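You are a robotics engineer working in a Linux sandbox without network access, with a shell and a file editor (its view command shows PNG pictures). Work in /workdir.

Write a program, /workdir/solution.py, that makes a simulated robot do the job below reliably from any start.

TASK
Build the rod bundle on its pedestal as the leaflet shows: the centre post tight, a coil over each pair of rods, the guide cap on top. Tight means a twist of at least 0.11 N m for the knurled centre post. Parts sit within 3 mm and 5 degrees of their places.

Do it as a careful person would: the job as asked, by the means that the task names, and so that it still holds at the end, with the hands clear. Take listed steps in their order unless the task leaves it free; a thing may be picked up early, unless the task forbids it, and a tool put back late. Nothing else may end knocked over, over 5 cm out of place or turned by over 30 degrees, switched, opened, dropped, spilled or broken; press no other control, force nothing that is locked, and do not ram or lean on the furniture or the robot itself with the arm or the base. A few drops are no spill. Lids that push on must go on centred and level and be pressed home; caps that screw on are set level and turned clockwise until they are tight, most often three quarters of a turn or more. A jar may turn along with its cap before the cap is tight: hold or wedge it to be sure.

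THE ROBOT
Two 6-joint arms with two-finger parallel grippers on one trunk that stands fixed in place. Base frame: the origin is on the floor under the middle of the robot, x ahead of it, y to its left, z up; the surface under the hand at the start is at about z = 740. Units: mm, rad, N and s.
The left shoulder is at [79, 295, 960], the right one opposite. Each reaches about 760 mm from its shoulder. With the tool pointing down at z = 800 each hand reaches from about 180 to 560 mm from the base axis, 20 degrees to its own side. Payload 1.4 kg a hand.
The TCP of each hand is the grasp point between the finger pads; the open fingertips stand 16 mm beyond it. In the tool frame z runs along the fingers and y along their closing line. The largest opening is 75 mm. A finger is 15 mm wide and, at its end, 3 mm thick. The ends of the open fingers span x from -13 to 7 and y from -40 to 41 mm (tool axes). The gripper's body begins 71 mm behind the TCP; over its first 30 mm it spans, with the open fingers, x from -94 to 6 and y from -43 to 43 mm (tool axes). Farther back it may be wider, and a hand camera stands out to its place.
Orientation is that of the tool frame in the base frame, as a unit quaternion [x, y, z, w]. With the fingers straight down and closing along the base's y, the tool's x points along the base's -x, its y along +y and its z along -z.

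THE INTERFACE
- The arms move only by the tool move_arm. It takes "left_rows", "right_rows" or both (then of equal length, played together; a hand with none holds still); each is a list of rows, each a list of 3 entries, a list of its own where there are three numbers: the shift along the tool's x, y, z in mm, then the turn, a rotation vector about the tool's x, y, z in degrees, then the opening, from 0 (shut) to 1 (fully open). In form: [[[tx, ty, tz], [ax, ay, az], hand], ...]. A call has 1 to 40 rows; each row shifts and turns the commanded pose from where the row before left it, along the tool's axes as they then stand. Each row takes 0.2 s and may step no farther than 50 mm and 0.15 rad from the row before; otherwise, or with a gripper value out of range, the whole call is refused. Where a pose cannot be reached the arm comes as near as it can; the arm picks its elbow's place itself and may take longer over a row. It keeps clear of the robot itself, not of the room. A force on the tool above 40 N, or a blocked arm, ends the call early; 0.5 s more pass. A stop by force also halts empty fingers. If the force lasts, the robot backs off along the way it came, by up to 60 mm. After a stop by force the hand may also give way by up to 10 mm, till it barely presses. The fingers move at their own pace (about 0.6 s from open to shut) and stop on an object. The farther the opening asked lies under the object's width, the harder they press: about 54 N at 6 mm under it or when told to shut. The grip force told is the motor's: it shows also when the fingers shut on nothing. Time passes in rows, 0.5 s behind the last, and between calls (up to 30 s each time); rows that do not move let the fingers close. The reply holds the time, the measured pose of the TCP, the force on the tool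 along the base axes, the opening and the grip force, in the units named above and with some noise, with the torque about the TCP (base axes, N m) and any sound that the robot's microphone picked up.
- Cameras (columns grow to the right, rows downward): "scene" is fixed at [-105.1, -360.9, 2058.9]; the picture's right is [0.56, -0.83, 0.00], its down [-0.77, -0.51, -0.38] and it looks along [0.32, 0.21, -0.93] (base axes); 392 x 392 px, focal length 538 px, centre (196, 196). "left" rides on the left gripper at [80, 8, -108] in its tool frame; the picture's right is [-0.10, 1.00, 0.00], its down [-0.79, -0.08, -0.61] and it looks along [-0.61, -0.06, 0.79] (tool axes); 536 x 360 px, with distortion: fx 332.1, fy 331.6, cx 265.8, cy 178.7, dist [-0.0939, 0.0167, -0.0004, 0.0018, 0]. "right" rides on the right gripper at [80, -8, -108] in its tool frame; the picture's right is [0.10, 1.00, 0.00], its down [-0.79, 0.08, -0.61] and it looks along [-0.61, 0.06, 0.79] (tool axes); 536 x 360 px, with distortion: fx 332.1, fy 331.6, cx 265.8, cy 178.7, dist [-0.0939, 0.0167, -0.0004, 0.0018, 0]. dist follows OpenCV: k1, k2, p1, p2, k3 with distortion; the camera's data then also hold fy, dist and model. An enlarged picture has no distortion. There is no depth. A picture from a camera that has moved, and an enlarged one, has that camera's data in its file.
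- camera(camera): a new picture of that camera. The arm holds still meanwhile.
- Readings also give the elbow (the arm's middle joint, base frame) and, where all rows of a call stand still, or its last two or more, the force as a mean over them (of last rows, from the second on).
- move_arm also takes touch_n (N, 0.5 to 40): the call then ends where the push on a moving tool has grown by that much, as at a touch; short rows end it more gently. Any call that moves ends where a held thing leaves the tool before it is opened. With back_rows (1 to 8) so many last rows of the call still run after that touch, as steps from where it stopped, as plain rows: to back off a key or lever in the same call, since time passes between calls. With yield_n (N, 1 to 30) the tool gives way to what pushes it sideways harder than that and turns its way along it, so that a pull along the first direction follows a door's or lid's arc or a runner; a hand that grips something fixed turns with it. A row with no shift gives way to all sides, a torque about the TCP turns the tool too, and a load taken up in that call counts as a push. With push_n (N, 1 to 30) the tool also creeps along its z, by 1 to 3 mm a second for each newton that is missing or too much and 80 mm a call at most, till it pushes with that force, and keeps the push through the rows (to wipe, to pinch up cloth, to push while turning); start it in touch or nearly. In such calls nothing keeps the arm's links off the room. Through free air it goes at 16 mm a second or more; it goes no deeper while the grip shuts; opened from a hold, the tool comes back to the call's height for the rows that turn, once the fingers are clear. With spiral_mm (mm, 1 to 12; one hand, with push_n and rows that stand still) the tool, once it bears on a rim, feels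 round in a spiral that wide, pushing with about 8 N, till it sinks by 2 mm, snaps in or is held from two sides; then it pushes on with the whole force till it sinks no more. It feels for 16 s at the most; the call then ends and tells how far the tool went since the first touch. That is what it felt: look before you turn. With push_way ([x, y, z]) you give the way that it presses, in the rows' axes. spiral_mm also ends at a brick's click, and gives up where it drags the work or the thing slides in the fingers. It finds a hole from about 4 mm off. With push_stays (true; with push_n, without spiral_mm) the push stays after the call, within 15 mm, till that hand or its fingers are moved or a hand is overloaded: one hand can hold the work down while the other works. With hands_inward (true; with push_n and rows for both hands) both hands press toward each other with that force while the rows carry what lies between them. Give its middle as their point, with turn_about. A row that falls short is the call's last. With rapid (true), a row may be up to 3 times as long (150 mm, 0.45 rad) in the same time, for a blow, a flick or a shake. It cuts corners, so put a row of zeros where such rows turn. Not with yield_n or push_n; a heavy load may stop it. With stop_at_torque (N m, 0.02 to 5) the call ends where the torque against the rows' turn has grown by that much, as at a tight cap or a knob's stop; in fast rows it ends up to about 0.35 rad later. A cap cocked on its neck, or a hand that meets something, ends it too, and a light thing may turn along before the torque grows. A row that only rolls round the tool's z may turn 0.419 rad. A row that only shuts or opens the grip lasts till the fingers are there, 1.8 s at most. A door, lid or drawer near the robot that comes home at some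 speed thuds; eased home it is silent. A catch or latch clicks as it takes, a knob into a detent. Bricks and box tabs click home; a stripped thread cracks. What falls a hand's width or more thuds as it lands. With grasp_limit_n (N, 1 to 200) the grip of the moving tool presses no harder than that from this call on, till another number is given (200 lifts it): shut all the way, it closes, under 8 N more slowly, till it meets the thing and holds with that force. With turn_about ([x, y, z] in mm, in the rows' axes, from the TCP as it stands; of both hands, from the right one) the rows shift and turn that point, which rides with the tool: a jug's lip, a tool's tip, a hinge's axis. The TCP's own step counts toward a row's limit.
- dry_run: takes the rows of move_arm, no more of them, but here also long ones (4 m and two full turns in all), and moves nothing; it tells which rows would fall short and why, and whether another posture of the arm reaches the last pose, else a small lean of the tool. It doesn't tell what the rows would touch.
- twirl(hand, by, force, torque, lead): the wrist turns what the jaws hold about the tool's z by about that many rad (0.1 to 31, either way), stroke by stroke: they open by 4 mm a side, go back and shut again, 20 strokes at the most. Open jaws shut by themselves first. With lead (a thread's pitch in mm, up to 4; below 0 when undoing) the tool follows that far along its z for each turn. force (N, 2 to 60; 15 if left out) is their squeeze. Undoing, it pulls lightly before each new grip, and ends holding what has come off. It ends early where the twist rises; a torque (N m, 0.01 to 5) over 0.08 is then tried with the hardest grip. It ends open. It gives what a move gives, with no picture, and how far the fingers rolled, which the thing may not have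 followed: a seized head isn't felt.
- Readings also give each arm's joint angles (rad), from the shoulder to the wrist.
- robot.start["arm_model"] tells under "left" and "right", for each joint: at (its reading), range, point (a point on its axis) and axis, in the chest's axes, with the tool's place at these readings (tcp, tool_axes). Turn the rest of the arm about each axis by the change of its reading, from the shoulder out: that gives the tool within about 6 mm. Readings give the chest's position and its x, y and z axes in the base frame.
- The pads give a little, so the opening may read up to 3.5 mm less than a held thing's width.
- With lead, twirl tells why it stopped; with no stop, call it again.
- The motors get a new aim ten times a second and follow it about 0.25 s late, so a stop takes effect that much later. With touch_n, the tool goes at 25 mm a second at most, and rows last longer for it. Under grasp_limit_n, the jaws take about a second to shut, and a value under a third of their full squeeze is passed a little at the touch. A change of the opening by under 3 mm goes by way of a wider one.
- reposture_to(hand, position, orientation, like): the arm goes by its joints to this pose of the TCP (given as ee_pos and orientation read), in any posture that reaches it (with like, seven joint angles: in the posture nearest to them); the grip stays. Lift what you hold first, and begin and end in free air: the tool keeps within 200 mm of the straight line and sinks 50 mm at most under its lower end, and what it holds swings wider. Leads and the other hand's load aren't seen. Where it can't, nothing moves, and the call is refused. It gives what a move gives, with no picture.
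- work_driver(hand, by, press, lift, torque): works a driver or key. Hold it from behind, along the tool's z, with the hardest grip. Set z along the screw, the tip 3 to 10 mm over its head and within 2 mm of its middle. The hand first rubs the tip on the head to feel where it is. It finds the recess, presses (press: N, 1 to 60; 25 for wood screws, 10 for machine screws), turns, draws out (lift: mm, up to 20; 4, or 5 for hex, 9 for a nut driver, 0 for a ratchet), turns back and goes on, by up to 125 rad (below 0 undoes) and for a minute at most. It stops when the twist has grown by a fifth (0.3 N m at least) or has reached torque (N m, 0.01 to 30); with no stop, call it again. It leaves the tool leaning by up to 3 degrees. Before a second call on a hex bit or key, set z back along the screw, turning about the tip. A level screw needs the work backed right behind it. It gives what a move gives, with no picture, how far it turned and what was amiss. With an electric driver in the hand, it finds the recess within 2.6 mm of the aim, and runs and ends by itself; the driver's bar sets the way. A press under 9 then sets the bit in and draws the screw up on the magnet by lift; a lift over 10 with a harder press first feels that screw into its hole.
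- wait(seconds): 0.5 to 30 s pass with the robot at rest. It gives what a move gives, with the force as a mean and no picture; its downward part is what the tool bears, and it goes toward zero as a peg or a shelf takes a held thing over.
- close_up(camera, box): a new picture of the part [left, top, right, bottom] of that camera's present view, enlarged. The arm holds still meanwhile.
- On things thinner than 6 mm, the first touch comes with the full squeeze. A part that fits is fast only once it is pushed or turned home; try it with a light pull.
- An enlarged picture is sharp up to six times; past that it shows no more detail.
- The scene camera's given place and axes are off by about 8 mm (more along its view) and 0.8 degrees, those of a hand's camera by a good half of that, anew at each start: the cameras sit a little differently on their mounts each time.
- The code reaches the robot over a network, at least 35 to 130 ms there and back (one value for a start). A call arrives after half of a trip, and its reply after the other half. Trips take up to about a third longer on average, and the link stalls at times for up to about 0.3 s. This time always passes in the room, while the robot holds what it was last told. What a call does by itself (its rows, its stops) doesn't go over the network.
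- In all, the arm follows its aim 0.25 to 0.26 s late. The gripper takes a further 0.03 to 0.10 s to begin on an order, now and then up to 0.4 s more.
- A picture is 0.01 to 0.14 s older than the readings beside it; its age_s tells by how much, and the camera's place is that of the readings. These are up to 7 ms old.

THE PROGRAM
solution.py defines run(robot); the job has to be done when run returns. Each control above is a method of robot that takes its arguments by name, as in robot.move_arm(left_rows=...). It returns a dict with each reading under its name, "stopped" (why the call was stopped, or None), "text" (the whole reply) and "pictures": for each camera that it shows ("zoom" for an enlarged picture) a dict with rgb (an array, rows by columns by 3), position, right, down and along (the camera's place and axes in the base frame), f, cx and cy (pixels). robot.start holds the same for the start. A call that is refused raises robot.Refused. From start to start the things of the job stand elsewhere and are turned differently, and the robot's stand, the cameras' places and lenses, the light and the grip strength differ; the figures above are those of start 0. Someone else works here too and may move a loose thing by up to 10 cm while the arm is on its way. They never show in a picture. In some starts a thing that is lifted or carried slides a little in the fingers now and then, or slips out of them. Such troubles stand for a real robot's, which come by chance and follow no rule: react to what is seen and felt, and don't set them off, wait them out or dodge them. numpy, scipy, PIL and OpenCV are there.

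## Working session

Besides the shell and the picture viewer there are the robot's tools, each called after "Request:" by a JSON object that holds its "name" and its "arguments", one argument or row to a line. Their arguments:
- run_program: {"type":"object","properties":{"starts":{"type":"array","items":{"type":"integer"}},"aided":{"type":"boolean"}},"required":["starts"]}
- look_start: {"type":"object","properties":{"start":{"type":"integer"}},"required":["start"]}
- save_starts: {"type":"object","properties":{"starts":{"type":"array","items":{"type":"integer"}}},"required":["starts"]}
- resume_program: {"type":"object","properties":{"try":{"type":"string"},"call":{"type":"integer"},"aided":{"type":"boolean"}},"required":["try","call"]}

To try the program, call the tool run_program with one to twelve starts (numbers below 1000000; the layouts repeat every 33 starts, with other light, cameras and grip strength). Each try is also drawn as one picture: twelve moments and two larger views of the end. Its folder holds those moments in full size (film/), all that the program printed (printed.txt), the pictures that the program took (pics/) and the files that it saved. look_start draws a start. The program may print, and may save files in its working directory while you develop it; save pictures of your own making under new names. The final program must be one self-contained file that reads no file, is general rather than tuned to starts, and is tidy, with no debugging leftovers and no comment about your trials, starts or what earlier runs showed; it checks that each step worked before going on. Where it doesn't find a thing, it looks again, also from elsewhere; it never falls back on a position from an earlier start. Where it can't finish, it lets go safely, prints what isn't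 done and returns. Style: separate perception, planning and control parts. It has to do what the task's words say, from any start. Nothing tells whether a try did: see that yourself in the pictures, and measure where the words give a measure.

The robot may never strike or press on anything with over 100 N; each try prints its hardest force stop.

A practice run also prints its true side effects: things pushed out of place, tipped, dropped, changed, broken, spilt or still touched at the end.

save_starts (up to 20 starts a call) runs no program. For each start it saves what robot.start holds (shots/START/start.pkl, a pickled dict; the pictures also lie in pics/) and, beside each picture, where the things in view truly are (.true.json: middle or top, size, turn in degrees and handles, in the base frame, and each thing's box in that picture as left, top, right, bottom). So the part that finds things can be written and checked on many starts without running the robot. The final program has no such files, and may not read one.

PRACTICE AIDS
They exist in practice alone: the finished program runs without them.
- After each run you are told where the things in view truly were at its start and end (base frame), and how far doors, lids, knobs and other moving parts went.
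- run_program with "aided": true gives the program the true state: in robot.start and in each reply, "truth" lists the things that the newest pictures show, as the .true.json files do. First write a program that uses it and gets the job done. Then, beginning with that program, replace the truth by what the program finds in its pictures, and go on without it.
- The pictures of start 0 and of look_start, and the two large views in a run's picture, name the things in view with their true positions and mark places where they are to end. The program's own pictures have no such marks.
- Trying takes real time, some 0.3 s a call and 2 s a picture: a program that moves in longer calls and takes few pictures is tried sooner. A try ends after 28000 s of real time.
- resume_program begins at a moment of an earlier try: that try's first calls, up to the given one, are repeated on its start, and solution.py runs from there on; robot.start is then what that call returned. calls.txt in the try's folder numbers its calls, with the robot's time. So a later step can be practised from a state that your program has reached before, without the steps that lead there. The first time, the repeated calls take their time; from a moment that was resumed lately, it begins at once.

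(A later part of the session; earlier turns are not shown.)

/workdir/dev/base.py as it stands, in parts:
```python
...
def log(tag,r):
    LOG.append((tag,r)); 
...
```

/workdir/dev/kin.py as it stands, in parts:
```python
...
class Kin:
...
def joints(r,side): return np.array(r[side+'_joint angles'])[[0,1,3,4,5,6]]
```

View /workdir/start0/pics/000_scene.png

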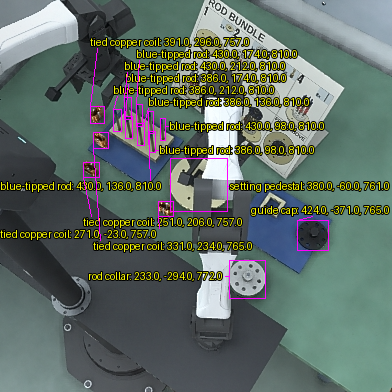

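```bash
cd /workdir; cat tab.py; python tab.py | head -120; cat mont.py; ls runs; ls runs/009* ; cat shots/0/pics/*right*.true.json | head -c 1500
```

```text
import json,pickle,glob
for i in range(35):
    th={}
    for c in ['scene','left','right']:
        for t in json.load(open(f'shots/{i}/pics/000_{c}.true.json'))['things']:
            th[(t['name'],tuple(t['centre']))]=t
    d=pickle.load(open(f'shots/{i}/start.pkl','rb'))
    print('==',i,'L',d['left_ee_pos'],'R',d['right_ee_pos'],'cam',[round(x) for x in d['pictures']['scene']['position']],d['pictures']['scene']['f'],d['pictures']['scene']['rgb'].shape,d['pictures']['left']['rgb'].shape,d['pictures']['left']['f'])
    s={}
    for t in th.values():
        s.setdefault(t['name'],[]).append(t)
    for n,l in s.items():
        if 'rod' in n and 'blue' in n:
            print('   rods',len(l),[tuple(int(x) for x in t['centre'][:2]) for t in (l[0],l[-1])],l[0]['centre'][2],l[0]['yaw'],l[0]['size'])
        else:
            print('  ',n[-10:],[(*[int(x) for x in t['centre']],int(t['yaw']),t['tilt']) for t in l],l[0]['size'])
== 0 L [332.2, 215.1, 992.4] R [320.5, -98.6, 971.9] cam [-105, -361, 2059] 538.5 (392, 392, 3) (360, 536, 3) 332.1
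   rod collar [(233, -294, 772, -3, 0)] [88.0, 88.0, 65.0]
   rods 8 [(386, 212), (430, 98)] 810.0 -90.0 [8.0, 8.0, 120.0]
   opper coil [(251, 206, 757, -172, 0), (271, -23, 757, 6, 0), (391, 296, 757, -88, 0), (331, 234, 765, 180, 0)] [20.0, 39.0, 34.0]
   guide cap [(424, -371, 765, 78, 0)] [78.0, 78.0, 34.0]
   entre post [(421, -153, 765, -65, 61)] [22.0, 22.0, 64.0]
   g pedestal [(380, -60, 761, -90, 0)] [164.0, 164.0, 42.0]
== 1 L [263.4, 295.1, 970.2] R [271.3, 15.8, 971.4] cam [158, -122, 1821] 411.0 (392, 392, 3) (360, 536, 3) 332.1
   rod collar [(319, -121, 776, -137, 12)] [88.0, 88.0, 65.0]
   rods 8 [(436, 308), (482, 195)] 810.0 -89.0 [8.0, 8.0, 120.0]
   opper coil [(355, 298, 765, -51, 0), (588, 352, 757, 125, 0), (329, 418, 757, 52, 0), (366, 239, 765, -179, 0)] [20.0, 39.0, 34.0]
   guide cap [(282, -267, 757, -105, 0)] [78.0, 78.0, 34.0]
   entre post [(582, -325, 772, 42, 0)] [22.0, 22.0, 64.0]
   g pedestal [(430, 40, 761, -90, 0)] [164.0, 164.0, 42.0]
== 2 L [340.6, 196.3, 971.1] R [272.0, -30.9, 970.9] cam [-171, -275, 2216] 511.9 (392, 392, 3) (360, 536, 3) 332.1
   rod collar [(235, -226, 772, -23, 0)] [88.0, 88.0, 65.0]
   rods 8 [(404, 201), (443, 85)] 810.0 -93.0 [8.0, 8.0, 120.0]
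   opper coil [(443, 302, 757, 53, 0), (404, 417, 757, 174, 0), (253, 179, 757, -24, 0), (502, 203, 761, -101, 13)] [20.0, 39.0, 34.0]
   guide cap [(505, -480, 757, -126, 0)] [78.0, 78.0, 34.0]
   entre post [(448, -196, 780, 152, 0)] [22.0, 22.0, 64.0]
   g pedestal [(380, -60, 761, -90, 0)] [164.0, 164.0, 42.0]
== 3 L [350.7, 305.8, 971.6] R [273.2, -12.7, 970.8] cam [-310, -697, 2266] 538.5 (392, 392, 3) (360, 536, 3) 332.1
   rod collar [(315, -217, 780, 12, 0)] [88.0, 88.0, 65.0]
   rods 8 [(386, 312), (430, 198)] 810.0 -90.0 [8.0, 8.0, 120.0]
   opper coil [(410, 385, 750, -70, 90), (296, 483, 757, 168, 0), (363, 461, 757, -59, 0), (217, -63, 757, 149, 0)] [20.0, 39.0, 34.0]
   guide cap [(479, -259, 765, -85, 0)] [78.0, 78.0, 34.0]
   entre post [(215, 108, 772, -113, 0)] [22.0, 22.0, 64.0]
   rod board [(380, 255, 753, -90, 0)] [200.0, 170.0, 26.0]
== 4 L [313.4, 239.6, 1006.9] R [270.5, -43.8, 1003.7] cam [-33, -298, 2191] 538.5 (392, 392, 3) (360, 536, 3) 332.1
   rod collar [(277, -281, 780, -21, 0)] [88.0, 88.0, 65.0]
   rods 8 [(386, 212), (430, 98)] 810.0 -90.0 [8.0, 8.0, 120.0]
   opper coil [(193, 129, 757, -138, 0), (299, 124, 765, -48, 0), (224, -136, 757, 9, 0), (450, 272, 761, 180, 14)] [20.0, 39.0, 34.0]
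   guide cap [(525, -413, 757, 32, 0)] [78.0, 78.0, 34.0]
   entre post [(249, -420, 772, 93, 0)] [22.0, 22.0, 64.0]
   g pedestal [(380, -60, 761, -90, 0)] [164.0, 164.0, 42.0]
== 5 L [305.3, 137.4, 971.3] R [299.2, -146.3, 971.0] cam [160, -336, 1854] 371.0 (392, 392, 3) (360, 536, 3) 332.1
   rod collar [(382, -282, 780, -118, 0)] [88.0, 88.0, 65.0]
   rods 8 [(467, 169), (532, 66)] 810.0 -79.0 [8.0, 8.0, 120.0]
   opper coil [(406, 272, 757, 107, 0), (344, -158, 757, 74, 0), (599, 407, 757, 61, 0), (299, -1, 757, -163, 0)] [20.0, 39.0, 34.0]
   guide cap [(576, -474, 757, -93, 0)] [78.0, 78.0, 34.0]
   entre post [(529, -269, 780, -103, 0)] [22.0, 22.0, 64.0]
   g pedestal [(480, -110, 761, -90, 0)] [164.0, 164.0, 42.0]
== 6 L [304.2, 135.6, 971.4] R [304.9, -133.0, 1009.9] cam [221, -181, 1784] 475.5 (392, 392, 3) (360, 536, 3) 332.1
   rod collar [(321, -264, 772, 101, 0)] [88.0, 88.0, 65.0]
   rods 8 [(486, 162), (530, 48)] 810.0 -90.0 [8.0, 8.0, 120.0]
   opper coil [(306, 9, 757, 79, 0), (347, 168, 757, 136, 0), (320, 106, 757, -107, 0), (599, 174, 757, -168, 0)] [20.0, 39.0, 34.0]
   guide cap [(536, -365, 765, 21, 0)] [78.0, 78.0, 34.0]
   entre post [(298, -95, 772, 71, 0)] [22.0, 22.0, 64.0]
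   rod board [(480, 105, 753, -90, 0)] [200.0, 170.0, 26.0]
== 7 L [278.5, 181.9, 1024.5] R [264.7, -80.2, 1025.8] cam [15, -18, 1473] 202.6 (392, 392, 3) (360, 536, 3) 332.1
   rod collar [(311, -254, 780, 86, 0)] [88.0, 88.0, 65.0]
   rods 8 [(386, 162), (430, 48)] 810.0 -90.0 [8.0, 8.0, 120.0]
   opper coil [(479, 292, 757, -99, 0), (239, 240, 757, 170, 0), (261, -64, 757, 143, 0), (383, 263, 757, 161, 0)] [20.0, 39.0, 34.0]
   guide cap [(342, -530, 757, -132, 0)] [78.0, 78.0, 34.0]
   entre post [(316, -347, 780, 167, 0)] [22.0, 22.0, 64.0]
   g pedestal [(380, -110, 761, -90, 0)] [164.0, 164.0, 42.0]
== 8 L [169.8, 532.9, 971.4] R [273.4, 2.1, 971.6] cam [107, -51, 1806] 356.5 (392, 392, 3) (360, 536, 3) 332.1
   rod collar [(420, -125, 781, -89, 0)] [88.0, 88.0, 65.0]
   rods 8 [(372, 312), (420, 200)] 810.0 -88.0 [8.0, 8.0, 120.0]
   opper coil [(434, 422, 757, -170, 0), (253, 192, 750, 114, 90), (419, 355, 765, 62, 0), (632, 444, 757, 176, 0)] [20.0, 39.0, 34.0]
   guide cap [(287, -124, 763, -109, 9)] [78.0, 78.0, 34.0]
   entre post [(452, -344, 772, 172, 0)] [22.0, 22.0, 64.0]
   g pedestal [(380, 40, 761, -90, 0)] [164.0, 164.0, 42.0]
== 9 L [364.1, 256.1, 970.7] R [267.6, -50.1, 971.5] cam [131, -69, 1804] 420.9 (392, 392, 3) (360, 536, 3) 332.1
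   rod collar [(328, -245, 772, 65, 0)] [88.0, 88.0, 65.0]
   rods 8 [(486, 262), (530, 148)] 810.0 -90.0 [8.0, 8.0, 120.0]
   opper coil [(386, 370, 757, -161, 0), (311, 57, 757, 147, 0), (655, 336, 757, 65, 0), (515, 334, 750, -84, 90)] [20.0, 39.0, 34.0]
   guide cap [(538, -347, 765, 159, 0)] [78.0, 78.0, 34.0]
   entre post [(462, -159, 780, 156, 0)] [22.0, 22.0, 64.0]
   rod board [(480, 205, 753, -90, 0)] [200.0, 170.0, 26.0]
== 10 L [251.8, 104.0, 1018.6] R [293.9, -157.4, 970.8] cam [117, -294, 1858] 358.7 (392, 392, 3) (360, 536, 3) 332.1
   rod collar [(291, -330, 776, -122, 19)] [88.0, 88.0, 65.0]
   rods 8 [(457, 116), (492, -1)] 810.0 -95.0 [8.0, 8.0, 120.0]
   opper coil [(447, 213, 757, 141, 0), (385, -15, 765, 124, 0), (311, -38, 757, -114, 0), (325, 131, 757, 7, 0)] [20.0, 39.0, 34.0]
   guide cap [(526, -554, 757, -167, 0)] [78.0, 78.0, 34.0]
   entre post [(259, -478, 772, -77, 0)] [22.0, 22.0, 64.0]
   g pedestal [(430, -160, 761, -90, 0)] [164.0, 164.0, 42.0]
== 11 L [273.8, 284.3, 991.6] R [269.0, -41.5, 971.5] cam [23, 14, 1479] 151.8 (392, 392, 3) (360, 536, 3) 332.1
   rod collar [(462, -177, 781, -90, 0)] [88.0, 88.0, 65.0]
   rods 8 [(436, 262), (480, 148)] 810.0 -90.0 [8.0, 8.0, 120.0]
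   opper coil [(690, 295, 757, 140, 0), (411, 387, 757, 22, 0), (303, 274, 757, -165, 0), (388, 489, 757, -170, 0)] [20.0, 39.0, 34.0]
   guide cap [(286, -259, 757, -83, 0)] [78.0, 78.0, 34.0]
   entre post [(592, -283, 772, 132, 0)] [22.0, 22.0, 64.0]
   g pedestal [(430, -10, 761, -90, 0)] [164.0, 164.0, 42.0]
== 12 L [232.8, 490.2, 1018.9] R [266.7, -60.3, 971.2] cam [-15, 18, 2188] 538.5 (392, 392, 3) (360, 536, 3) 332.1
   rod collar [(321, -191, 775, 68, 17)] [88.0, 88.0, 65.0]
   rods 8 [(436, 262), (480, 148)] 810.0 -90.0 [8.0, 8.0, 120.0]
   opper coil [(529, 235, 762, 76, 16), (274, 217, 757, 155, 0), (347, 367, 757, -97, 0), (254, -62, 757, 57, 0)] [20.0, 39.0, 34.0]
   guide cap [(499, -340, 763, 47, 10)] [78.0, 78.0, 34.0]
   entre post [(528, -125, 772, 124, 0)] [22.0, 22.0, 64.0]
   g pedestal [(430, -10, 761, -90, 0)] [164.0, 164.0, 42.0]
== 13 L [306.9, 131.6, 1009.7] R [317.4, -104.6, 971.3] cam [20, -16, 1476] 172.1 (392, 392, 3) (360, 536, 3) 332.1
   rod collar [(422, -271, 781, -87, 1)] [88.0, 88.0, 65.0]
   rods 8 [(446, 151), (492, 38)] 810.0 -89.0 [8.0, 8.0, 120.0]
   opper coil [(451, 340, 757, 78, 0), (279, 284, 757, 62, 0), (395, 100, 765, 23, 0), (307, -98, 757, 81, 0)] [20.0, 39.0, 34.0]
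   entre post [(302, -367, 772, -95, 0)] [22.0, 22.0, 64.0]
   g pedestal [(430, -110, 761, -90, 0)] [164.0, 164.0, 42.0]
   rod board [(441, 94, 753, -89, 0)] [200.0, 170.0, 26.0]
== 14 L [251.1, 478.9, 997.0] R [314.8, -111.2, 971.0] cam [-254, -567, 1963] 538.5 (392, 392, 3) (360, 536, 3) 332.1
   rod collar [(403, -400, 772, 118, 0)] [88.0, 88.0, 65.0]
   rods 8 [(442, 270), (484, 156)] 810.0 -91.0 [8.0, 8.0, 120.0]
   opper coil [(252, 129, 757, 97, 0), (343, 355, 757, -173, 0), (300, -180, 757, -6, 0), (278, 22, 757, -65, 0)] [20.0, 39.0, 34.0]
   guide cap [(548, -305, 762, 94, 7)] [78.0, 78.0, 34.0]
   entre post [(298, -245, 772, -151, 0)] [22.0, 22.0, 64.0]
   g pedestal [(430, -10, 761, -90, 0)] [164.0, 164.0, 42.0]
== 15 L [299.4, 256.2, 997.4] R [273.7, -18.5, 971.3] cam [76, -53, 1848] 479.5 (392, 392, 3) (360, 536, 3) 332.1
   rod collar [(365, -195, 781, -30, 1)] [88.0, 88.0, 65.0]
   rods 8 [(374, 254), (416, 139)] 810.0 -91.0 [8.0, 8.0, 120.0]
   opper coil [(235, 41, 757, -106, 0), (221, 124, 757, 30, 0), (498, 375, 757, -129, 0), (393, 361, 757, 6, 0)] [20.0, 39.0, 34.0]
   guide cap [(516, -321, 762, -176, 7)] [78.0, 78.0, 34.0]
   entre post [(473, -191, 780, 147, 0)] [22.0, 22.0, 64.0]
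   g pedestal [(380, -10, 761, -90, 0)] [164.0, 164.0, 42.0]
== 16 L [267.7, 288.5, 1022.5] R [272.8, 15.9, 972.6] cam [166, -510, 1533] 393.7 (392, 392, 3) (360, 536, 3) 332.1
   rod collar [(430, -118, 780, 59, 0)] [88.0, 88.0, 65.0]
   rods 8 [(486, 312), (530, 198)] 810.0 -90.0 [8.0, 8.0, 120.0]
   opper coil [(550, 519, 757, -173, 0), (664, 467, 757, 11, 0), (432, 299, 765, 30, 0), (357, 111, 757, -31, 0)] [20.0, 39.0, 34.0]
   guide cap [(507, -268, 765, 4, 0)] [78.0, 78.0, 34.0]
   entre post [(358, -258, 780, -103, 0)] [22.0, 22.0, 64.0]
   g pedestal [(480, 40, 761, -90, 0)] [164.0, 164.0, 42.0]
== 17 L [263.5, 73.7, 1011.5] R [337.3, -204.2, 971.1] cam [23, -8, 1478] 180.9 (392, 392, 3) (360, 536, 3) 332.1
import sys
from PIL import Image, ImageDraw
# usage: mont.py out cols scale files...
out,cols,sc=sys.argv[1],int(sys.argv[2]),float(sys.argv[3]); fs=sys.argv[4:]
ims=[Image.open(f).convert('RGB') for f in fs]
w=int(max(i.width for i in ims)*sc);h=int(max(i.height for i in ims)*sc)
rows=(len(ims)+cols-1)//cols
W=Image.new('RGB',(cols*w,rows*h))
for j,im in enumerate(ims):
    im=im.resize((int(im.width*sc),int(im.height*sc)),Image.LANCZOS)
    ImageDraw.Draw(im).text((2,2),fs[j].split('/')[-1][:-4],fill=(255,255,0))
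    W.paste(im,((j%cols)*w,(j//cols)*h))
W.save(out)
002_start1
004_start1
005_start1
006_start0
006_start12
006_start4
007_start17
008_start12
009_start12
009_start3
runs/009_start12:
calls.txt
film
film.png
log.pkl
pics
printed.txt
solution.py

runs/009_start3:
calls.txt
film
film.png
log.pkl
pics
printed.txt
solution.py
{"time_s": 0.0, "things": [{"name": "rod collar", "centre": [233.0, -294.0, 772.0], "size": [88.0, 88.0, 65.0], "yaw": -3.0, "tilt": 0, "foot_top_z": [740.0, 805.0], "box": [71, -12, 108, -7]}, {"name": "blue-tipped rod", "centre": [386.0, 212.0, 810.0], "size": [8.0, 8.0, 120.0], "yaw": -90.0, "tilt": 0, "foot_top_z": [750.0, 870.0]}, {"name": "blue-tipped rod", "centre": [386.0, 174.0, 810.0], "size": [8.0, 8.0, 120.0], "yaw": -90.0, "tilt": 0, "foot_top_z": [750.0, 870.0], "box": [528, 134, 550, 157]}, {"name": "blue-tipped rod", "centre": [386.0, 136.0, 810.0], "size": [8.0, 8.0, 120.0], "yaw": -90.0, "tilt": 0, "foot_top_z": [750.0, 870.0], "box": [497, 130, 550, 185]}, {"name": "blue-tipped rod", "centre": [386.0, 98.0, 810.0], "size": [8.0, 8.0, 120.0], "yaw": -90.0, "tilt": 0, "foot_top_z": [750.0, 870.0], "box": [464, 127, 524, 188]}, {"name": "blue-tipped rod", "centre": [430.0, 212.0, 810.0], "size": [8.0, 8.0, 120.0], "yaw": -90.0, "tilt": 0, "foot_top_z": [750.0, 870.0]}, {"name": "blue-tipped rod", "centre": [430.0, 174.0, 810.0], "size": [8.0, 8.0, 120.0], "yaw": -90.0, "tilt": 0, "foot_top_z": [750.0, 870.0], "box": [512, 167, 550, 213]}, {"name": "blue-tipped rod", "centre": [430.0, 136.0, 810.0], "size": [8.0, 8.0, 120.0], "yaw": -90.0, "tilt": 0, "foot_top_z": [750.0, 870.0], "box": [480, 165, 538, 231]}, {"name": "blue-tipped rod", "centre": [430.0, 98.0, 810.0], "size": [8.0, 8.0, 120.0], "yaw": -90.0, "tilt": 0, "foot_top_z": [750.0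, 870.0], "box": [449,Exception ignored on flushing sys.stdout:
BrokenPipeError: [Errno 32] Broken pipe
```

View /workdir/start0/pics/000_right.png

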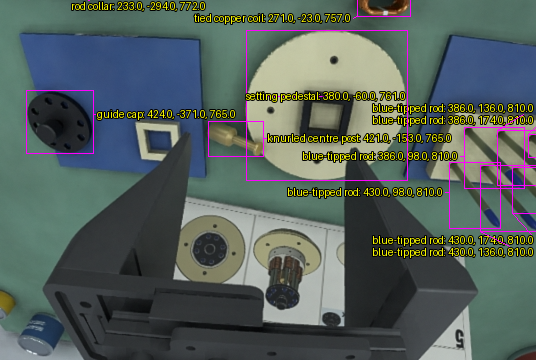

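View /workdir/start0/pics/000_left.png

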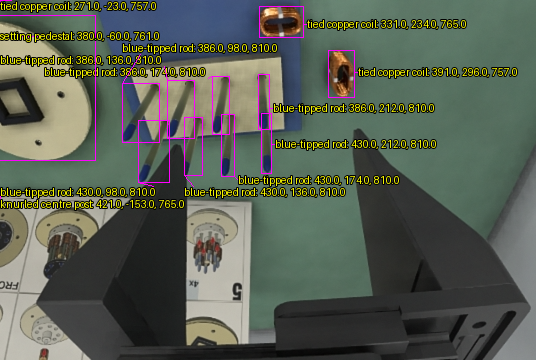

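```bash
cd /workdir; ls dev; cat dev/e5.py 2>/dev/null | head -60; echo ------; tail -n 45 solution.py; cat runs/009_start12/printed.txt | head -60; python tab.py | tail -n +120 | grep -v "^==" | grep -v " rods " | cut -c1-150
```

```text
base.py
c1.py
c2.py
c3.py
c4.py
cal.pkl
e2.py
e3.py
e4.py
e5.py
e6.py
fit.py
g1.py
g2.py
g3.py
g4.py
g5.py
k0.py
k1.py
kin.py
def run(robot):
    R=Arm(robot,'right');L=Arm(robot,'left')
    jgo(L,T_(down(),[300,400,1000]),1)
    k=Kin('right')
    for T in [T_(down(25,25),[430,-10,900]),T_(down(0,0),[280,-300,900])]:
        jgo(R,T); q0=k.ik(T)
        seq=list(np.arange(0,3.01,.25))+list(np.arange(2.75,-2.01,-.25))+[0,0,2,2,-1,-1,1,-.5,.5,0,0]
        for s in seq:
            qc=q0+np.radians(s)*np.array([1,1,-1,1,1,1])
            R.go(k.fk(qc)); log('s',dict(r=R.r,qc=qc,q0=q0,s=s))
        for i in range(3):
            R.r=robot.wait(seconds=2); log('s',dict(r=R.r,qc=qc,q0=q0,s=9))
    dump()
------
    return T,dict(E=E,q=q,n=n,w=w,e=e,score=float(np.mean((w>.3)*(abs(e)<1))))
def draw(v,T,info,sc=2,gam=.7):
    im=cv2.resize((255*(v.rgb/255.)**gam).astype('uint8'),None,fx=sc,fy=sc,interpolation=cv2.INTER_CUBIC)
    for p,e,w in zip(v.px(ap(T,info['E'][:,:3])),info['e'],info['w']):
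        cv2.circle(im,tuple(int(x) for x in (p+.5)*sc),1,(0,255,0) if abs(e)<1 and w>.3 else (255,0,0),-1)
    return im
def sq(h,z,n,w):
    c=[(h,-h,z),(h,h,z),(-h,h,z),(-h,-h,z)]
    return [line(c[i],c[(i+1)%4],n,w) for i in range(4)]
class Ped:
    names=['zd','R','ho','hi','rs','ps']
    def __init__(s,p=(-10,82,24,15,4.5,56)): s.p=np.array(p,float)
    def edges(s,c):
        zd,R,ho,hi,rs,ps=s.p
        E=[circle(R,zd,90,LUM)]+[circle(rs,zd,12,-LUM,(ps*np.cos(a),ps*np.sin(a))) for a in np.arange(4)*np.pi/2]
        for i,(x,y) in enumerate([(1,0),(0,1),(-1,0),(0,-1)]):
            out=c[0]*x+c[1]*y
            E.append(sq(ho,zd if out>ho else 0,10,-LUM)[i])
        return np.vstack(E)
    def inside(s,P):
        zd,R,ho,hi,rs,ps=s.p; m=np.maximum(abs(P[...,0]),abs(P[...,1]))
        return (P[...,2]<-.1)&(m<ho-.1)&(m>hi+.1)
def run(robot):
    R=Arm(robot,'right');L=Arm(robot,'left')
    jgo(L,T_(down(),[300,400,1000]),1)
    k=Kin('right'); rng=np.random.default_rng(0)
    def play(qs):
        pts=[R.cmd]+[k.fk(q) for q in qs]
        rows=sum([R.rows(a,b,1) for a,b in zip(pts,pts[1:])],[])
        R.r=robot.move_arm(right_rows=rows); R.cmd=pts[-1]
    for T in [T_(down(25,25),[430,-10,900]),T_(down(0,0),[280,-300,900])]:
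        jgo(R,T); q0=k.ik(T)
        up=T.copy();up[2,3]+=20; d=k.ik(up)-q0; sg=np.where(d>=0,1,-1)
        for mode in ['vert','j2','j2slow','j3fast','dither','dither2']:
            for i in range(8):
                Tt=T.copy(); Tt[:2,3]+=rng.uniform(-3,3,2); qc=k.ik(Tt)
                w=np.radians([.6,1.3,1.2,.9,.8,.7])
                if mode=='vert': qs=[qc+d*f for f in (1,1,.75,.5,.25,0)]
                if mode=='j2': qs=[qc+sg*w*2*f for f in (1,1,.66,.33,0)]
                if mode=='j2slow': qs=[qc+sg*w*2*f for f in (1,1,*np.linspace(.9,0,10))]
                if mode=='j3fast': qs=[qc+sg*w*3*f for f in (1,1,0)]
                if mode=='dither': qs=[qc+sg*w*f for f in (1.6,1.6,-1.4,-1.4,1.2,1.2,-1,-1,.8,.8,-.6,-.6,.4,.4,0)]
                if mode=='dither2': qs=[qc+sg*w*f for f in (2,-1.8,1.6,-1.4,1.2,-1,.8,-.6,.4,0)]
                play(qs); log(mode,dict(r=R.r,qc=qc,T=Tt,d=d))
    dump()
   rod collar [(538, -497, 772, 50, 0)] [88.0, 88.0, 65.0]
   opper coil [(299, -94, 757, 169, 0), (265, 107, 757, 17, 0), (642, 165, 757, -51, 0), (398, 329, 757, -7, 0)] [20.0, 39.0, 34.0]
   guide cap [(338, -299, 762, -82, 8)] [78.0, 78.0, 34.0]
   entre post [(565, -327, 764, 88, 64)] [22.0, 22.0, 64.0]
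   g pedestal [(430, -110, 761, -90, 0)] [164.0, 164.0, 42.0]
   rod collar [(480, -264, 780, -169, 0)] [88.0, 88.0, 65.0]
   opper coil [(530, 94, 750, 130, 90), (676, 248, 757, 180, 0), (376, 459, 757, 46, 0), (467, 323, 750, -90, 90)] [20.0, 39.0, 34.0]
   guide cap [(281, -239, 757, -56, 0)] [78.0, 78.0, 34.0]
   entre post [(303, -19, 772, 95, 0)] [22.0, 22.0, 64.0]
   rod board [(414, 197, 753, -86, 0)] [200.0, 170.0, 26.0]
   rod collar [(378, -503, 772, 7, 0)] [88.0, 88.0, 65.0]
   opper coil [(343, 151, 757, 95, 0), (334, -16, 757, -149, 0), (334, 60, 757, -38, 0), (348, -99, 757, -45, 0)] [20.0, 39.0, 34.0]
   guide cap [(683, -391, 757, -54, 0)] [78.0, 78.0, 34.0]
   entre post [(351, -236, 772, -30, 0)] [22.0, 22.0, 64.0]
   rod board [(494, 102, 753, -86, 0)] [200.0, 170.0, 26.0]
   rod collar [(333, -395, 772, -73, 0)] [88.0, 88.0, 65.0]
   opper coil [(423, 290, 757, -176, 0), (617, 269, 757, 164, 0), (327, -78, 757, -1, 0), (595, 32, 750, 147, 90)] [20.0, 39.0, 34.0]
   guide cap [(583, -423, 763, 99, 10)] [78.0, 78.0, 34.0]
   entre post [(351, -227, 772, 117, 0)] [22.0, 22.0, 64.0]
   g pedestal [(480, -110, 761, -90, 0)] [164.0, 164.0, 42.0]
   rod collar [(325, -366, 772, -23, 0)] [88.0, 88.0, 65.0]
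   opper coil [(553, 301, 757, 84, 0), (536, 358, 757, 92, 0), (342, 223, 757, -31, 0), (446, 240, 765, 31, 0)] [20.0, 39.0, 34.0]
   guide cap [(588, -358, 764, -132, 11)] [78.0, 78.0, 34.0]
   entre post [(508, -154, 766, -19, 58)] [22.0, 22.0, 64.0]
   g pedestal [(480, -60, 761, -90, 0)] [164.0, 164.0, 42.0]
   rod collar [(392, -191, 780, 179, 0)] [88.0, 88.0, 65.0]
   opper coil [(302, 25, 757, 94, 0), (291, 212, 757, 152, 0), (308, -91, 757, 78, 0), (262, 127, 757, -176, 0)] [20.0, 39.0, 34.0]
   guide cap [(481, -321, 765, -52, 0)] [78.0, 78.0, 34.0]
   entre post [(303, -153, 772, 157, 0)] [22.0, 22.0, 64.0]
   g pedestal [(430, -10, 761, -90, 0)] [164.0, 164.0, 42.0]
   rod collar [(324, -157, 772, -15, 0)] [88.0, 88.0, 65.0]
   opper coil [(440, 126, 765, 13, 0), (348, -2, 757, -12, 0), (564, 319, 757, -131, 0), (469, 411, 757, 84, 0)] [20.0, 39.0, 34.0]
   guide cap [(546, -294, 765, 38, 0)] [78.0, 78.0, 34.0]
   entre post [(441, -279, 780, 92, 0)] [22.0, 22.0, 64.0]
   g pedestal [(480, -60, 761, -90, 0)] [164.0, 164.0, 42.0]
   rod collar [(508, -323, 780, -131, 0)] [88.0, 88.0, 65.0]
   opper coil [(543, 188, 750, -174, 90), (390, 437, 757, 105, 0), (318, 203, 757, -83, 0), (317, 112, 757, -21, 0)] [20.0, 39.0, 34.0]
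   guide cap [(287, -163, 757, 2, 0)] [78.0, 78.0, 34.0]
   entre post [(473, -161, 780, 177, 0)] [22.0, 22.0, 64.0]
   g pedestal [(430, -10, 761, -90, 0)] [164.0, 164.0, 42.0]
   rod collar [(384, -221, 772, -10, 0)] [88.0, 88.0, 65.0]
   opper coil [(360, 265, 757, -105, 0), (583, 382, 757, 74, 0), (388, 16, 757, 18, 0), (438, 100, 765, 97, 0)] [20.0, 39.0, 34.0]
   guide cap [(580, -331, 765, 140, 0)] [78.0, 78.0, 34.0]
   entre post [(485, -399, 780, -100, 0)] [22.0, 22.0, 64.0]
   g pedestal [(530, -60, 761, -90, 0)] [164.0, 164.0, 42.0]
   rod collar [(328, -97, 772, 81, 0)] [88.0, 88.0, 65.0]
   opper coil [(407, 249, 765, 84, 0), (635, 396, 757, -2, 0), (335, 11, 757, 119, 0), (337, 147, 757, 99, 0)] [20.0, 39.0, 34.0]
   guide cap [(337, -279, 757, 50, 0)] [78.0, 78.0, 34.0]
   entre post [(588, 37, 772, -92, 0)] [22.0, 22.0, 64.0]
   rod board [(478, 266, 753, -93, 0)] [200.0, 170.0, 26.0]
   rod collar [(241, -468, 772, -162, 0)] [88.0, 88.0, 65.0]
   opper coil [(513, 254, 757, 92, 0), (496, 198, 757, -78, 0), (262, -153, 757, 81, 0), (221, 57, 757, 146, 0)] [20.0, 39.0, 34.0]
   guide cap [(411, -500, 765, -97, 12)] [78.0, 78.0, 34.0]
   entre post [(327, -298, 780, 38, 0)] [22.0, 22.0, 64.0]
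   rod board [(380, 55, 753, -90, 0)] [200.0, 170.0, 26.0]
   rod collar [(257, -354, 772, 69, 0)] [88.0, 88.0, 65.0]
   opper coil [(493, 208, 750, 11, 90), (229, 172, 757, 78, 0), (252, -50, 757, 140, 0), (596, 238, 757, -7, 0)] [20.0, 39.0, 34.0]
   guide cap [(241, -142, 757, -173, 0)] [78.0, 78.0, 34.0]
   entre post [(395, -382, 780, -31, 0)] [22.0, 22.0, 64.0]
   g pedestal [(380, -60, 761, -90, 0)] [164.0, 164.0, 42.0]
   rod collar [(266, -331, 776, -169, 18)] [88.0, 88.0, 65.0]
   opper coil [(623, 342, 757, -95, 0), (479, 337, 757, 169, 0), (481, 201, 762, 56, 24), (213, 80, 757, -163, 0)] [20.0, 39.0, 34.0]
   guide cap [(412, -384, 762, 111, 8)] [78.0, 78.0, 34.0]
   entre post [(229, -114, 772, -81, 0)] [22.0, 22.0, 64.0]
   g pedestal [(380, -10, 761, -90, 0)] [164.0, 164.0, 42.0]
   rod collar [(457, -342, 780, 119, 0)] [88.0, 88.0, 65.0]
   opper coil [(333, 145, 757, 137, 0), (384, -36, 762, 116, 19), (575, 91, 762, 57, 21), (425, 207, 757, -53, 0)] [20.0, 39.0, 34.0]
   guide cap [(494, -535, 761, 95, 7)] [78.0, 78.0, 34.0]
   entre post [(367, -480, 772, 15, 0)] [22.0, 22.0, 64.0]
   g pedestal [(480, -160, 761, -90, 0)] [164.0, 164.0, 42.0]
   rod collar [(469, -230, 781, 62, 1)] [88.0, 88.0, 65.0]
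   opper coil [(526, 316, 757, -171, 0), (357, 300, 757, 16, 0), (348, 247, 757, 101, 0), (432, 213, 765, -177, 0)] [20.0, 39.0, 34.0]
   guide cap [(338, -400, 757, -15, 0)] [78.0, 78.0, 34.0]
   entre post [(422, -409, 772, -142, 0)] [22.0, 22.0, 64.0]
   g pedestal [(480, -60, 761, -90, 0)] [164.0, 164.0, 42.0]
   rod collar [(264, -377, 772, -24, 0)] [88.0, 88.0, 65.0]
   opper coil [(239, 273, 757, 106, 0), (445, 227, 761, -171, 14), (213, -103, 757, 123, 0), (212, 129, 757, 28, 0)] [20.0, 39.0, 34.0]
   guide cap [(520, -412, 757, 80, 0)] [78.0, 78.0, 34.0]
   entre post [(378, -481, 772, -36, 0)] [22.0, 22.0, 64.0]
   rod board [(395, 107, 753, -87, 0)] [200.0, 170.0, 26.0]
   rod collar [(233, -294, 772, -3, 0)] [88.0, 88.0, 65.0]
   opper coil [(251, 206, 757, -172, 0), (271, -23, 757, 6, 0), (391, 296, 757, -88, 0), (331, 234, 765, 180, 0)] [20.0, 39.0, 34.0]
   guide cap [(424, -371, 765, 78, 0)] [78.0, 78.0, 34.0]
   entre post [(421, -153, 765, -65, 61)] [22.0, 22.0, 64.0]
   rod board [(380, 155, 753, -90, 0)] [200.0, 170.0, 26.0]
   rod collar [(319, -121, 776, -137, 12)] [88.0, 88.0, 65.0]
   opper coil [(355, 298, 765, -51, 0), (588, 352, 757, 125, 0), (329, 418, 757, 52, 0), (366, 239, 765, -179, 0)] [20.0, 39.0, 34.0]
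   guide cap [(282, -267, 757, -105, 0)] [78.0, 78.0, 34.0]
   entre post [(582, -325, 772, 42, 0)] [22.0, 22.0, 64.0]
   g pedestal [(430, 40, 761, -90, 0)] [164.0, 164.0, 42.0]
```

```bash
cd /workdir; cat > dev/a1.py <<'E'
for f in ['base','kin']: exec(open(f'dev/{f}.py').read())
k=Kin('right')
for st in (12,3):
    L=pickle.load(open(f'runs/009_start{st}/log.pkl','rb'))
    for i in range(0,len(L),8):
        D=[d for _,d in L[i:i+8]]
        e=np.array([np.array(d['r']['right_ee_pos'])-d['T'][:3,3] for d in D]); dq=np.degrees([joints(d['r'],'right')-d['qc'] for d in D])
        print(st,L[i][0].ljust(8),e.mean(0),e.std(0),dq.mean(0),dq.std(0))
L=pickle.load(open('runs/008_start12/log.pkl','rb'))
for _,d in L[:46]: print(d['s'],np.degrees(joints(d['r'],'right')-d['q0'])*[1,1,-1,1,1,1],d['r']['right_wrist_force'],d['r']['right_moment'])
E
python dev/a1.py
```

```text
12 vert     [-0.48  2.13  3.05] [0.89 0.56 2.69] [ 0.03 -0.01 -0.68  0.59 -0.51  0.05] [0.11 0.33 0.14 0.15 0.09 0.13]
12 j2       [0.11 1.46 5.5 ] [1.21 0.64 1.34] [ 0.19 -0.61 -0.14  0.08  0.22  0.19] [0.09 0.32 0.35 0.19 0.11 0.12]
12 j2slow   [0.8  0.29 5.59] [0.76 0.77 0.64] [ 0.03 -0.55 -0.3   0.29  0.2   0.09] [0.14 0.17 0.33 0.32 0.13 0.04]
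12 j3fast   [1.29 0.59 8.09] [1.02 1.36 1.21] [-0.04 -0.44 -1.08  1.01  0.08  0.16] [0.24 0.25 0.51 0.41 0.19 0.2 ]
12 dither   [ 1.4  -2.61 -0.15] [1.21 1.03 1.34] [-0.41  0.19 -0.36  0.47 -0.24 -0.35] [0.15 0.22 0.35 0.23 0.15 0.18]
12 dither2  [ 2.94 -1.81 -0.42] [0.99 1.22 1.68] [-0.45  0.59 -0.93  0.62 -0.22 -0.4 ] [0.14 0.23 0.3  0.19 0.14 0.19]
12 vert     [ 3.6  -2.84  3.66] [0.45 0.56 0.67] [-0.36  0.43 -1.34  0.83  0.41 -0.36] [0.13 0.09 0.13 0.17 0.   0.18]
12 j2       [ 3.56 -1.95  3.53] [0.96 0.79 0.65] [-0.13  0.28 -1.25  0.67  0.49  0.  ] [0.21 0.24 0.23 0.08 0.08 0.17]
12 j2slow   [ 3.71 -2.46  2.06] [0.46 0.44 0.65] [-0.28  0.27 -0.81  0.19  0.44 -0.11] [0.06 0.13 0.16 0.13 0.08 0.11]
12 j3fast   [ 4.89 -3.25  0.69] [1.45 0.87 0.94] [-0.47  0.54 -0.81 -0.23  0.44 -0.38] [0.21 0.3  0.35 0.24 0.08 0.19]
12 dither   [ 2.6  -3.43 -0.85] [1.2  1.13 0.9 ] [-0.69  0.78 -0.56 -0.07  0.09 -0.58] [0.27 0.2  0.28 0.14 0.06 0.27]
12 dither2  [ 2.09 -3.83 -1.48] [0.62 0.84 0.66] [-0.82  0.76 -0.4  -0.19  0.07 -0.52] [0.22 0.1  0.21 0.19 0.11 0.21]
3 vert     [-0.55  1.94  3.9 ] [0.58 0.47 2.56] [ 0.13 -0.06 -0.75  0.72 -0.18  0.02] [0.1  0.3  0.08 0.12 0.1  0.13]
3 j2       [0.08 1.63 5.91] [0.44 0.45 1.22] [ 0.25 -0.55 -0.33  0.29  0.38  0.28] [0.06 0.12 0.2  0.15 0.12 0.14]
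3 j2slow   [1.09 0.7  6.28] [0.74 0.58 0.62] [ 0.04 -0.51 -0.51  0.43  0.13  0.05] [0.1  0.14 0.34 0.27 0.12 0.13]
3 j3fast   [2.25 0.04 6.97] [0.49 0.31 0.58] [-0.18 -0.32 -1.01  0.83  0.08 -0.02] [0.07 0.12 0.22 0.17 0.11 0.18]
3 dither   [ 1.27 -2.2  -1.33] [0.95 0.79 1.44] [-0.29  0.51 -0.66  0.71  0.02 -0.21] [0.05 0.11 0.22 0.18 0.16 0.13]
3 dither2  [ 1.84 -2.15 -0.94] [0.64 0.52 0.69] [-0.38  0.46 -0.66  0.63 -0.11 -0.35] [0.03 0.16 0.19 0.13 0.09 0.07]
3 vert     [ 3.26 -2.86  4.25] [0.35 0.5  0.26] [-0.29  0.12 -1.19  0.8   0.53 -0.31] [0.11 0.07 0.06 0.1  0.   0.16]
3 j2       [ 2.93 -1.98  4.06] [0.51 0.32 0.27] [-0.1   0.06 -1.09  0.73  0.51  0.05] [0.12 0.1  0.12 0.07 0.08 0.18]
3 j2slow   [ 3.82 -2.49  2.84] [0.19 0.26 0.59] [-0.22  0.15 -0.93  0.28  0.53 -0.06] [0.1  0.08 0.14 0.19 0.15 0.13]
3 j3fast   [ 3.45 -2.51  2.74] [0.34 0.5  0.37] [-0.26  0.17 -0.91  0.33  0.43 -0.25] [0.16 0.13 0.08 0.14 0.12 0.16]
3 dither   [ 1.92 -2.87 -0.64] [0.64 0.47 0.39] [-0.55  0.7  -0.53  0.06  0.15 -0.34] [0.08 0.14 0.13 0.12 0.09 0.12]
3 dither2  [ 1.64 -3.45 -0.85] [0.37 0.29 0.33] [-0.65  0.6  -0.36 -0.06  0.2  -0.4 ] [0.07 0.1  0.11 0.06 0.08 0.15]
0.0 [ 0.21 -0.45 -0.59 -0.   -0.58  0.29] [-3.8, -2.0, -0.6] [-0.01, 0.05, 0.0]
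0.25 [ 0.32 -0.45 -0.59 -0.   -0.58  0.29] [-2.4, -1.8, 0.6] [0.02, 0.07, -0.06]
0.5 [ 0.49 -0.22 -0.53 -0.    0.05  0.4 ] [-5.4, -6.5, -1.7] [0.07, -0.01, -0.04]
0.75 [ 0.61  0.06 -0.13  0.06  0.22  0.69] [-3.6, -4.1, -0.7] [0.04, -0.02, 0.1]
1.0 [0.84 0.23 0.1  0.4  0.74 0.69] [-3.2, -4.4, -0.9] [0.09, -0.01, 0.04]
1.25 [1.01 0.23 0.1  0.4  0.74 0.69] [0.6, -0.6, -0.3] [0.02, 0.01, 0.06]
1.5 [1.24 0.58 0.62 0.86 0.85 1.26] [-3.3, -3.5, -0.9] [0.04, 0.03, 0.04]
1.75 [1.52 1.27 1.42 1.49 1.31 1.61] [-6.4, -5.4, -1.3] [0.02, -0.06, 0.03]
2.0 [1.64 1.27 1.48 1.49 1.31 1.61] [-1.6, -1.8, 0.6] [0.04, -0.01, 0.05]
2.25 [2.04 1.67 1.99 2.29 1.83 2.06] [2.4, -0.1, -0.2] [0.04, 0.09, 0.05]
2.5 [2.21 1.67 1.99 2.29 1.83 2.18] [-0.2, -1.5, -0.4] [0.05, 0.02, 0.02]
2.75 [2.61 1.84 2.11 2.35 2.52 2.69] [-5.0, -5.1, -0.9] [0.07, -0.04, 0.03]
3.0 [2.73 2.07 2.16 2.58 2.52 2.69] [-2.7, -4.3, -1.0] [0.03, -0.02, 0.01]
2.75 [2.73 2.07 2.16 2.58 2.52 2.69] [-2.3, -3.6, 0.0] [0.02, -0.02, 0.02]
2.5 [2.5  2.07 2.16 2.46 2.52 2.58] [-0.8, -0.4, -0.3] [-0.03, 0.02, 0.02]
2.25 [2.44 2.07 2.16 2.46 2.52 2.58] [-0.1, -0.1, 1.2] [0.0, -0.03, -0.02]
2.0 [2.21 2.07 2.11 1.95 2.06 2.06] [1.6, 2.6, 0.9] [-0.05, -0.02, -0.06]
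1.75 [2.04 2.07 2.11 2.06 2.06 2.01] [0.0, 0.9, -2.0] [0.01, -0.08, -0.07]
1.5 [1.7  2.07 2.11 1.78 1.83 1.89] [1.4, 2.4, 1.2] [-0.03, -0.01, -0.07]
1.25 [1.41 2.07 1.7  1.66 1.43 1.38] [3.5, 2.8, -0.1] [-0.06, -0.03, -0.02]
1.0 [1.29 1.95 1.59 1.66 1.43 1.38] [2.1, 4.1, 0.4] [-0.02, -0.03, -0.09]
0.75 [1.12 1.44 0.67 0.97 1.03 0.97] [2.8, 3.7, 0.0] [-0.06, 0.0, 0.01]
0.5 [0.84 1.38 0.67 0.97 0.85 0.97] [2.7, 2.6, -0.6] [-0.03, 0.02, -0.02]
0.25 [0.61 1.38 0.67 0.97 0.74 0.8 ] [1.9, 2.1, -1.0] [0.01, 0.0, -0.04]
0.0 [ 0.32  0.75 -0.01  0.06  0.51  0.29] [4.4, 5.2, 0.9] [-0.08, 0.03, -0.04]
-0.25 [-0.08  0.64 -0.01 -0.12  0.05 -0.23] [2.9, 3.9, 0.2] [-0.03, 0.02, -0.04]
-0.5 [-0.31  0.58 -0.19 -0.34 -0.18 -0.23] [2.6, 2.6, -0.1] [-0.04, 0.03, -0.03]
-0.75 [-0.71  0.35 -0.3  -0.34 -0.64 -0.63] [5.7, 5.7, -0.3] [-0.06, 0.02, -0.1]
-1.0 [-0.88  0.18 -0.3  -0.4  -0.75 -0.8 ] [2.8, 3.7, 0.2] [-0.04, -0.03, -0.03]
-1.25 [-1.11 -0.45 -0.99 -1.03 -1.15 -1.2 ] [4.1, 4.9, 0.4] [-0.08, 0.01, -0.07]
-1.5 [-1.28 -0.51 -0.99 -1.03 -1.27 -1.32] [-0.5, 2.0, -0.9] [-0.02, -0.04, -0.07]
-1.75 [-1.51 -0.85 -1.33 -1.2  -1.44 -1.43] [5.6, 5.4, 0.4] [-0.05, 0.05, -0.08]
-2.0 [-1.86 -0.91 -1.39 -1.55 -2.07 -1.95] [4.1, 2.3, 0.6] [-0.04, 0.04, -0.07]
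0 [-0.31 -0.74 -0.82 -0.4  -0.35 -0.34] [-6.0, -6.4, -1.6] [0.04, -0.03, 0.07]
0 [-0.31 -0.62 -0.59 -0.34 -0.35 -0.34] [-3.2, -3.8, -1.3] [0.02, -0.03, 0.03]
2 [1.7  1.55 1.59 1.66 1.66 1.66] [-0.3, -0.6, -0.5] [-0.03, -0.02, 0.05]
2 [1.81 1.55 1.59 1.66 1.66 1.66] [-2.3, -2.6, -0.9] [0.0, -0.02, 0.05]
-1 [-0.77  0.06 -0.99 -1.15 -0.87 -1.03] [1.5, 1.9, -0.7] [-0.03, -0.03, -0.04]
-1 [-0.77  0.06 -0.99 -1.15 -0.75 -0.92] [2.4, 1.9, -0.2] [-0.06, 0.0, -0.03]
1 [0.61 0.46 0.62 0.57 0.51 0.46] [-5.8, -5.2, -2.2] [0.05, -0.02, 0.05]
-0.5 [-0.31  0.35 -0.19 -0.34 -0.64 -0.4 ] [4.4, 4.5, 0.5] [0.0, -0.01, -0.06]
0.5 [0.03 0.46 0.27 0.4  0.05 0.29] [-2.4, -3.0, -1.3] [0.06, 0.03, 0.05]
0 [-0.08  0.35 -0.13 -0.34 -0.18 -0.11] [3.6, 2.0, 0.2] [-0.02, 0.01, 0.0]
0 [-0.08  0.35 -0.13 -0.34 -0.18  0.  ] [2.7, 1.9, -0.6] [0.0, 0.01, -0.02]
9 [-0.08  0.35 -0.13 -0.34 -0.18 -0.11] [2.3, 1.4, 0.5] [-0.04, 0.01, -0.02]
9 [-0.08  0.35 -0.19 -0.34 -0.18 -0.11] [2.3, 1.8, 1.3] [-0.01, 0.0, -0.04]
```

```bash
cd /workdir; cat dev/g5.py; cat > dev/a2.py <<'E'
for f in ['base','kin','fit']: exec(open(f'dev/{f}.py').read())
L7=pickle.load(open('runs/007_start17/log.pkl','rb'))
print([(t,list(d.keys())) for t,d in L7])
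ims=[]
for t,d in L7[:6]:
    p=d['z']['pictures']['zoom']; print(t,p['f'],p['cx'],p['cy'],d['r']['left_grip_width'],d['r']['right_grip_width'])
    ims.append((255*(p['rgb']/255.)**.6).astype('uint8')[:350,:536])
cv2.imwrite('v/a.png',np.vstack([np.hstack(ims[:3]),np.hstack(ims[3:6])])[:,:,::-1])
E
python dev/a2.py
```

```text
for f in ['base','kin','fit']: exec(open(f'dev/{f}.py').read())
L=pickle.load(open('runs/007_start17/log.pkl','rb'))
def up(im,s): return cv2.resize((255*np.clip(im/170.,0,1)**.6).astype('uint8'),None,fx=s,fy=s,interpolation=cv2.INTER_CUBIC)
ims=[]
for t,d in L[3:6]:
    v=View(d['z']['pictures']['zoom']); a=Arm.__new__(Arm);a.side='right';a.r=d['r']; T=inv(v.cam)@a.pose(); w=d['r']['right_grip_width']/2
    im=up(v.rgb,2)
    for g in(1,-1):
        for x,y,z in [(5.5,0,16),(5.5,3,16),(-5.5,0,16),(-5.5,3,16),(5.5,0,0),(5.5,0,-20),(5.5,6,0),(5.5,12,-20),(-31,0,-8),(-52,0,-22),(-22,0,0)]:
            cv2.circle(im,tuple(int(k) for k in (v.px(ap(T,[x,g*(w+y),z]))+.5)*2),2,(255,0,0) if x>0 else (255,255,0),-1)
    ims.append(im[180:])
cv2.imwrite('v/a.png',np.vstack(ims[1:])[:,:,::-1])
[('own_left', ['r', 'z']), ('own_left', ['r', 'z']), ('own_left', ['r', 'z']), ('own_right', ['r', 'z']), ('own_right', ['r', 'z']), ('own_right', ['r', 'z']), ('grip', ['r', 'z']), ('grip', ['r', 'z']), ('grip', ['r', 'z']), ('grip', ['r', 'z']), ('grip', ['r', 'z']), ('collar', ['r', 'z']), ('collar', ['r', 'z']), ('collar', ['r', 'z']), ('collar', ['r', 'z']), ('post', ['r', 'z']), ('post', ['r', 'z']), ('cap', ['r', 'z']), ('cap', ['r', 'z'])]
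own_left 620.1 260.4 189.5 75.0 75.2
own_left 620.1 260.4 189.5 30.6 75.2
own_left 620.1 260.4 189.5 0.0 75.2
own_right 620.1 260.4 189.5 0.0 75.2
own_right 620.1 260.4 189.5 0.0 29.9
own_right 620.1 260.4 189.5 0.0 0.1
```

View /workdir/v/a.png

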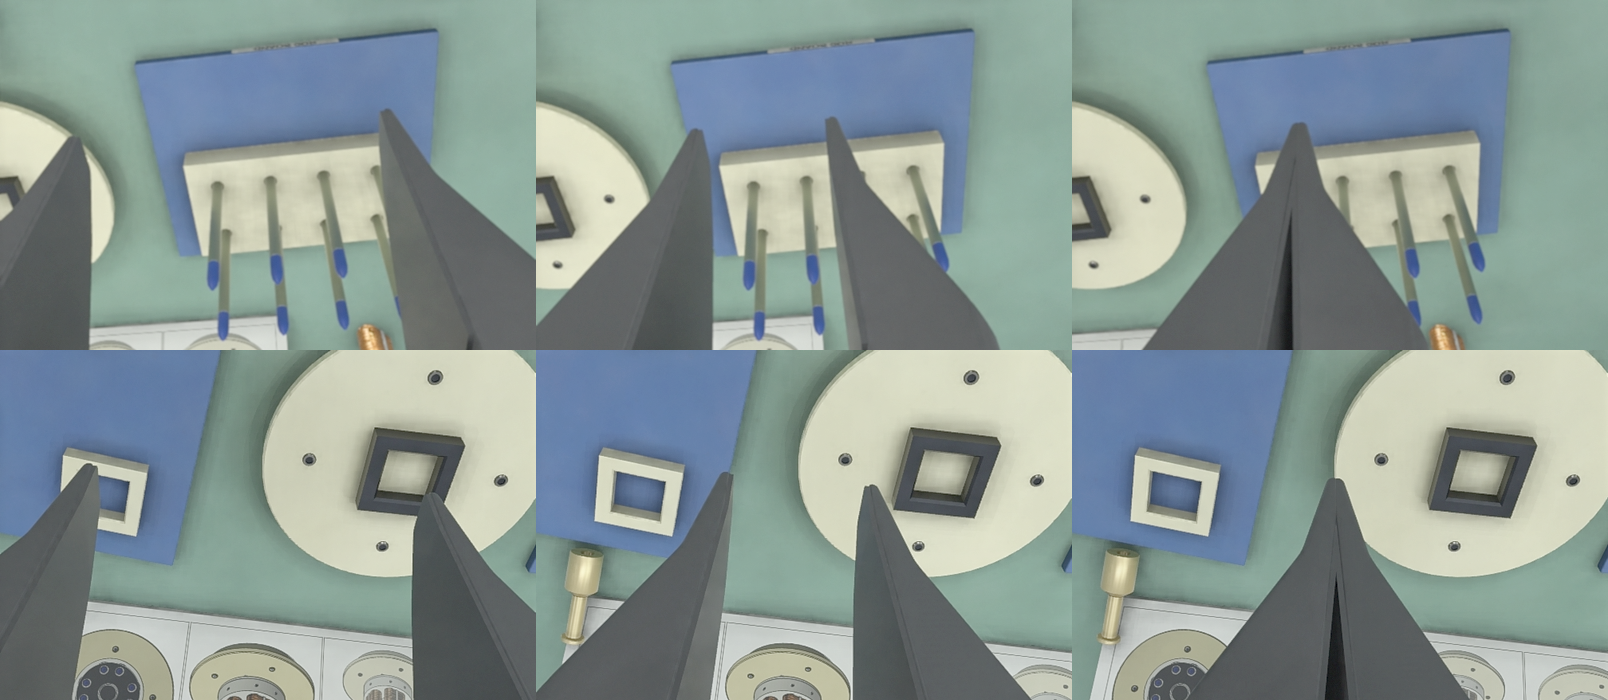

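```bash
cd /workdir; python mont.py v/a.png 4 1.1 shots/{11,13,7,17,8,10,16,19}/pics/000_scene.png; python mont.py v/b.png 3 1 shots/{8,12,14,20,25,30}/pics/000_left.png shots/{10,17,29}/pics/000_right.png
```

```text
(no output)
```

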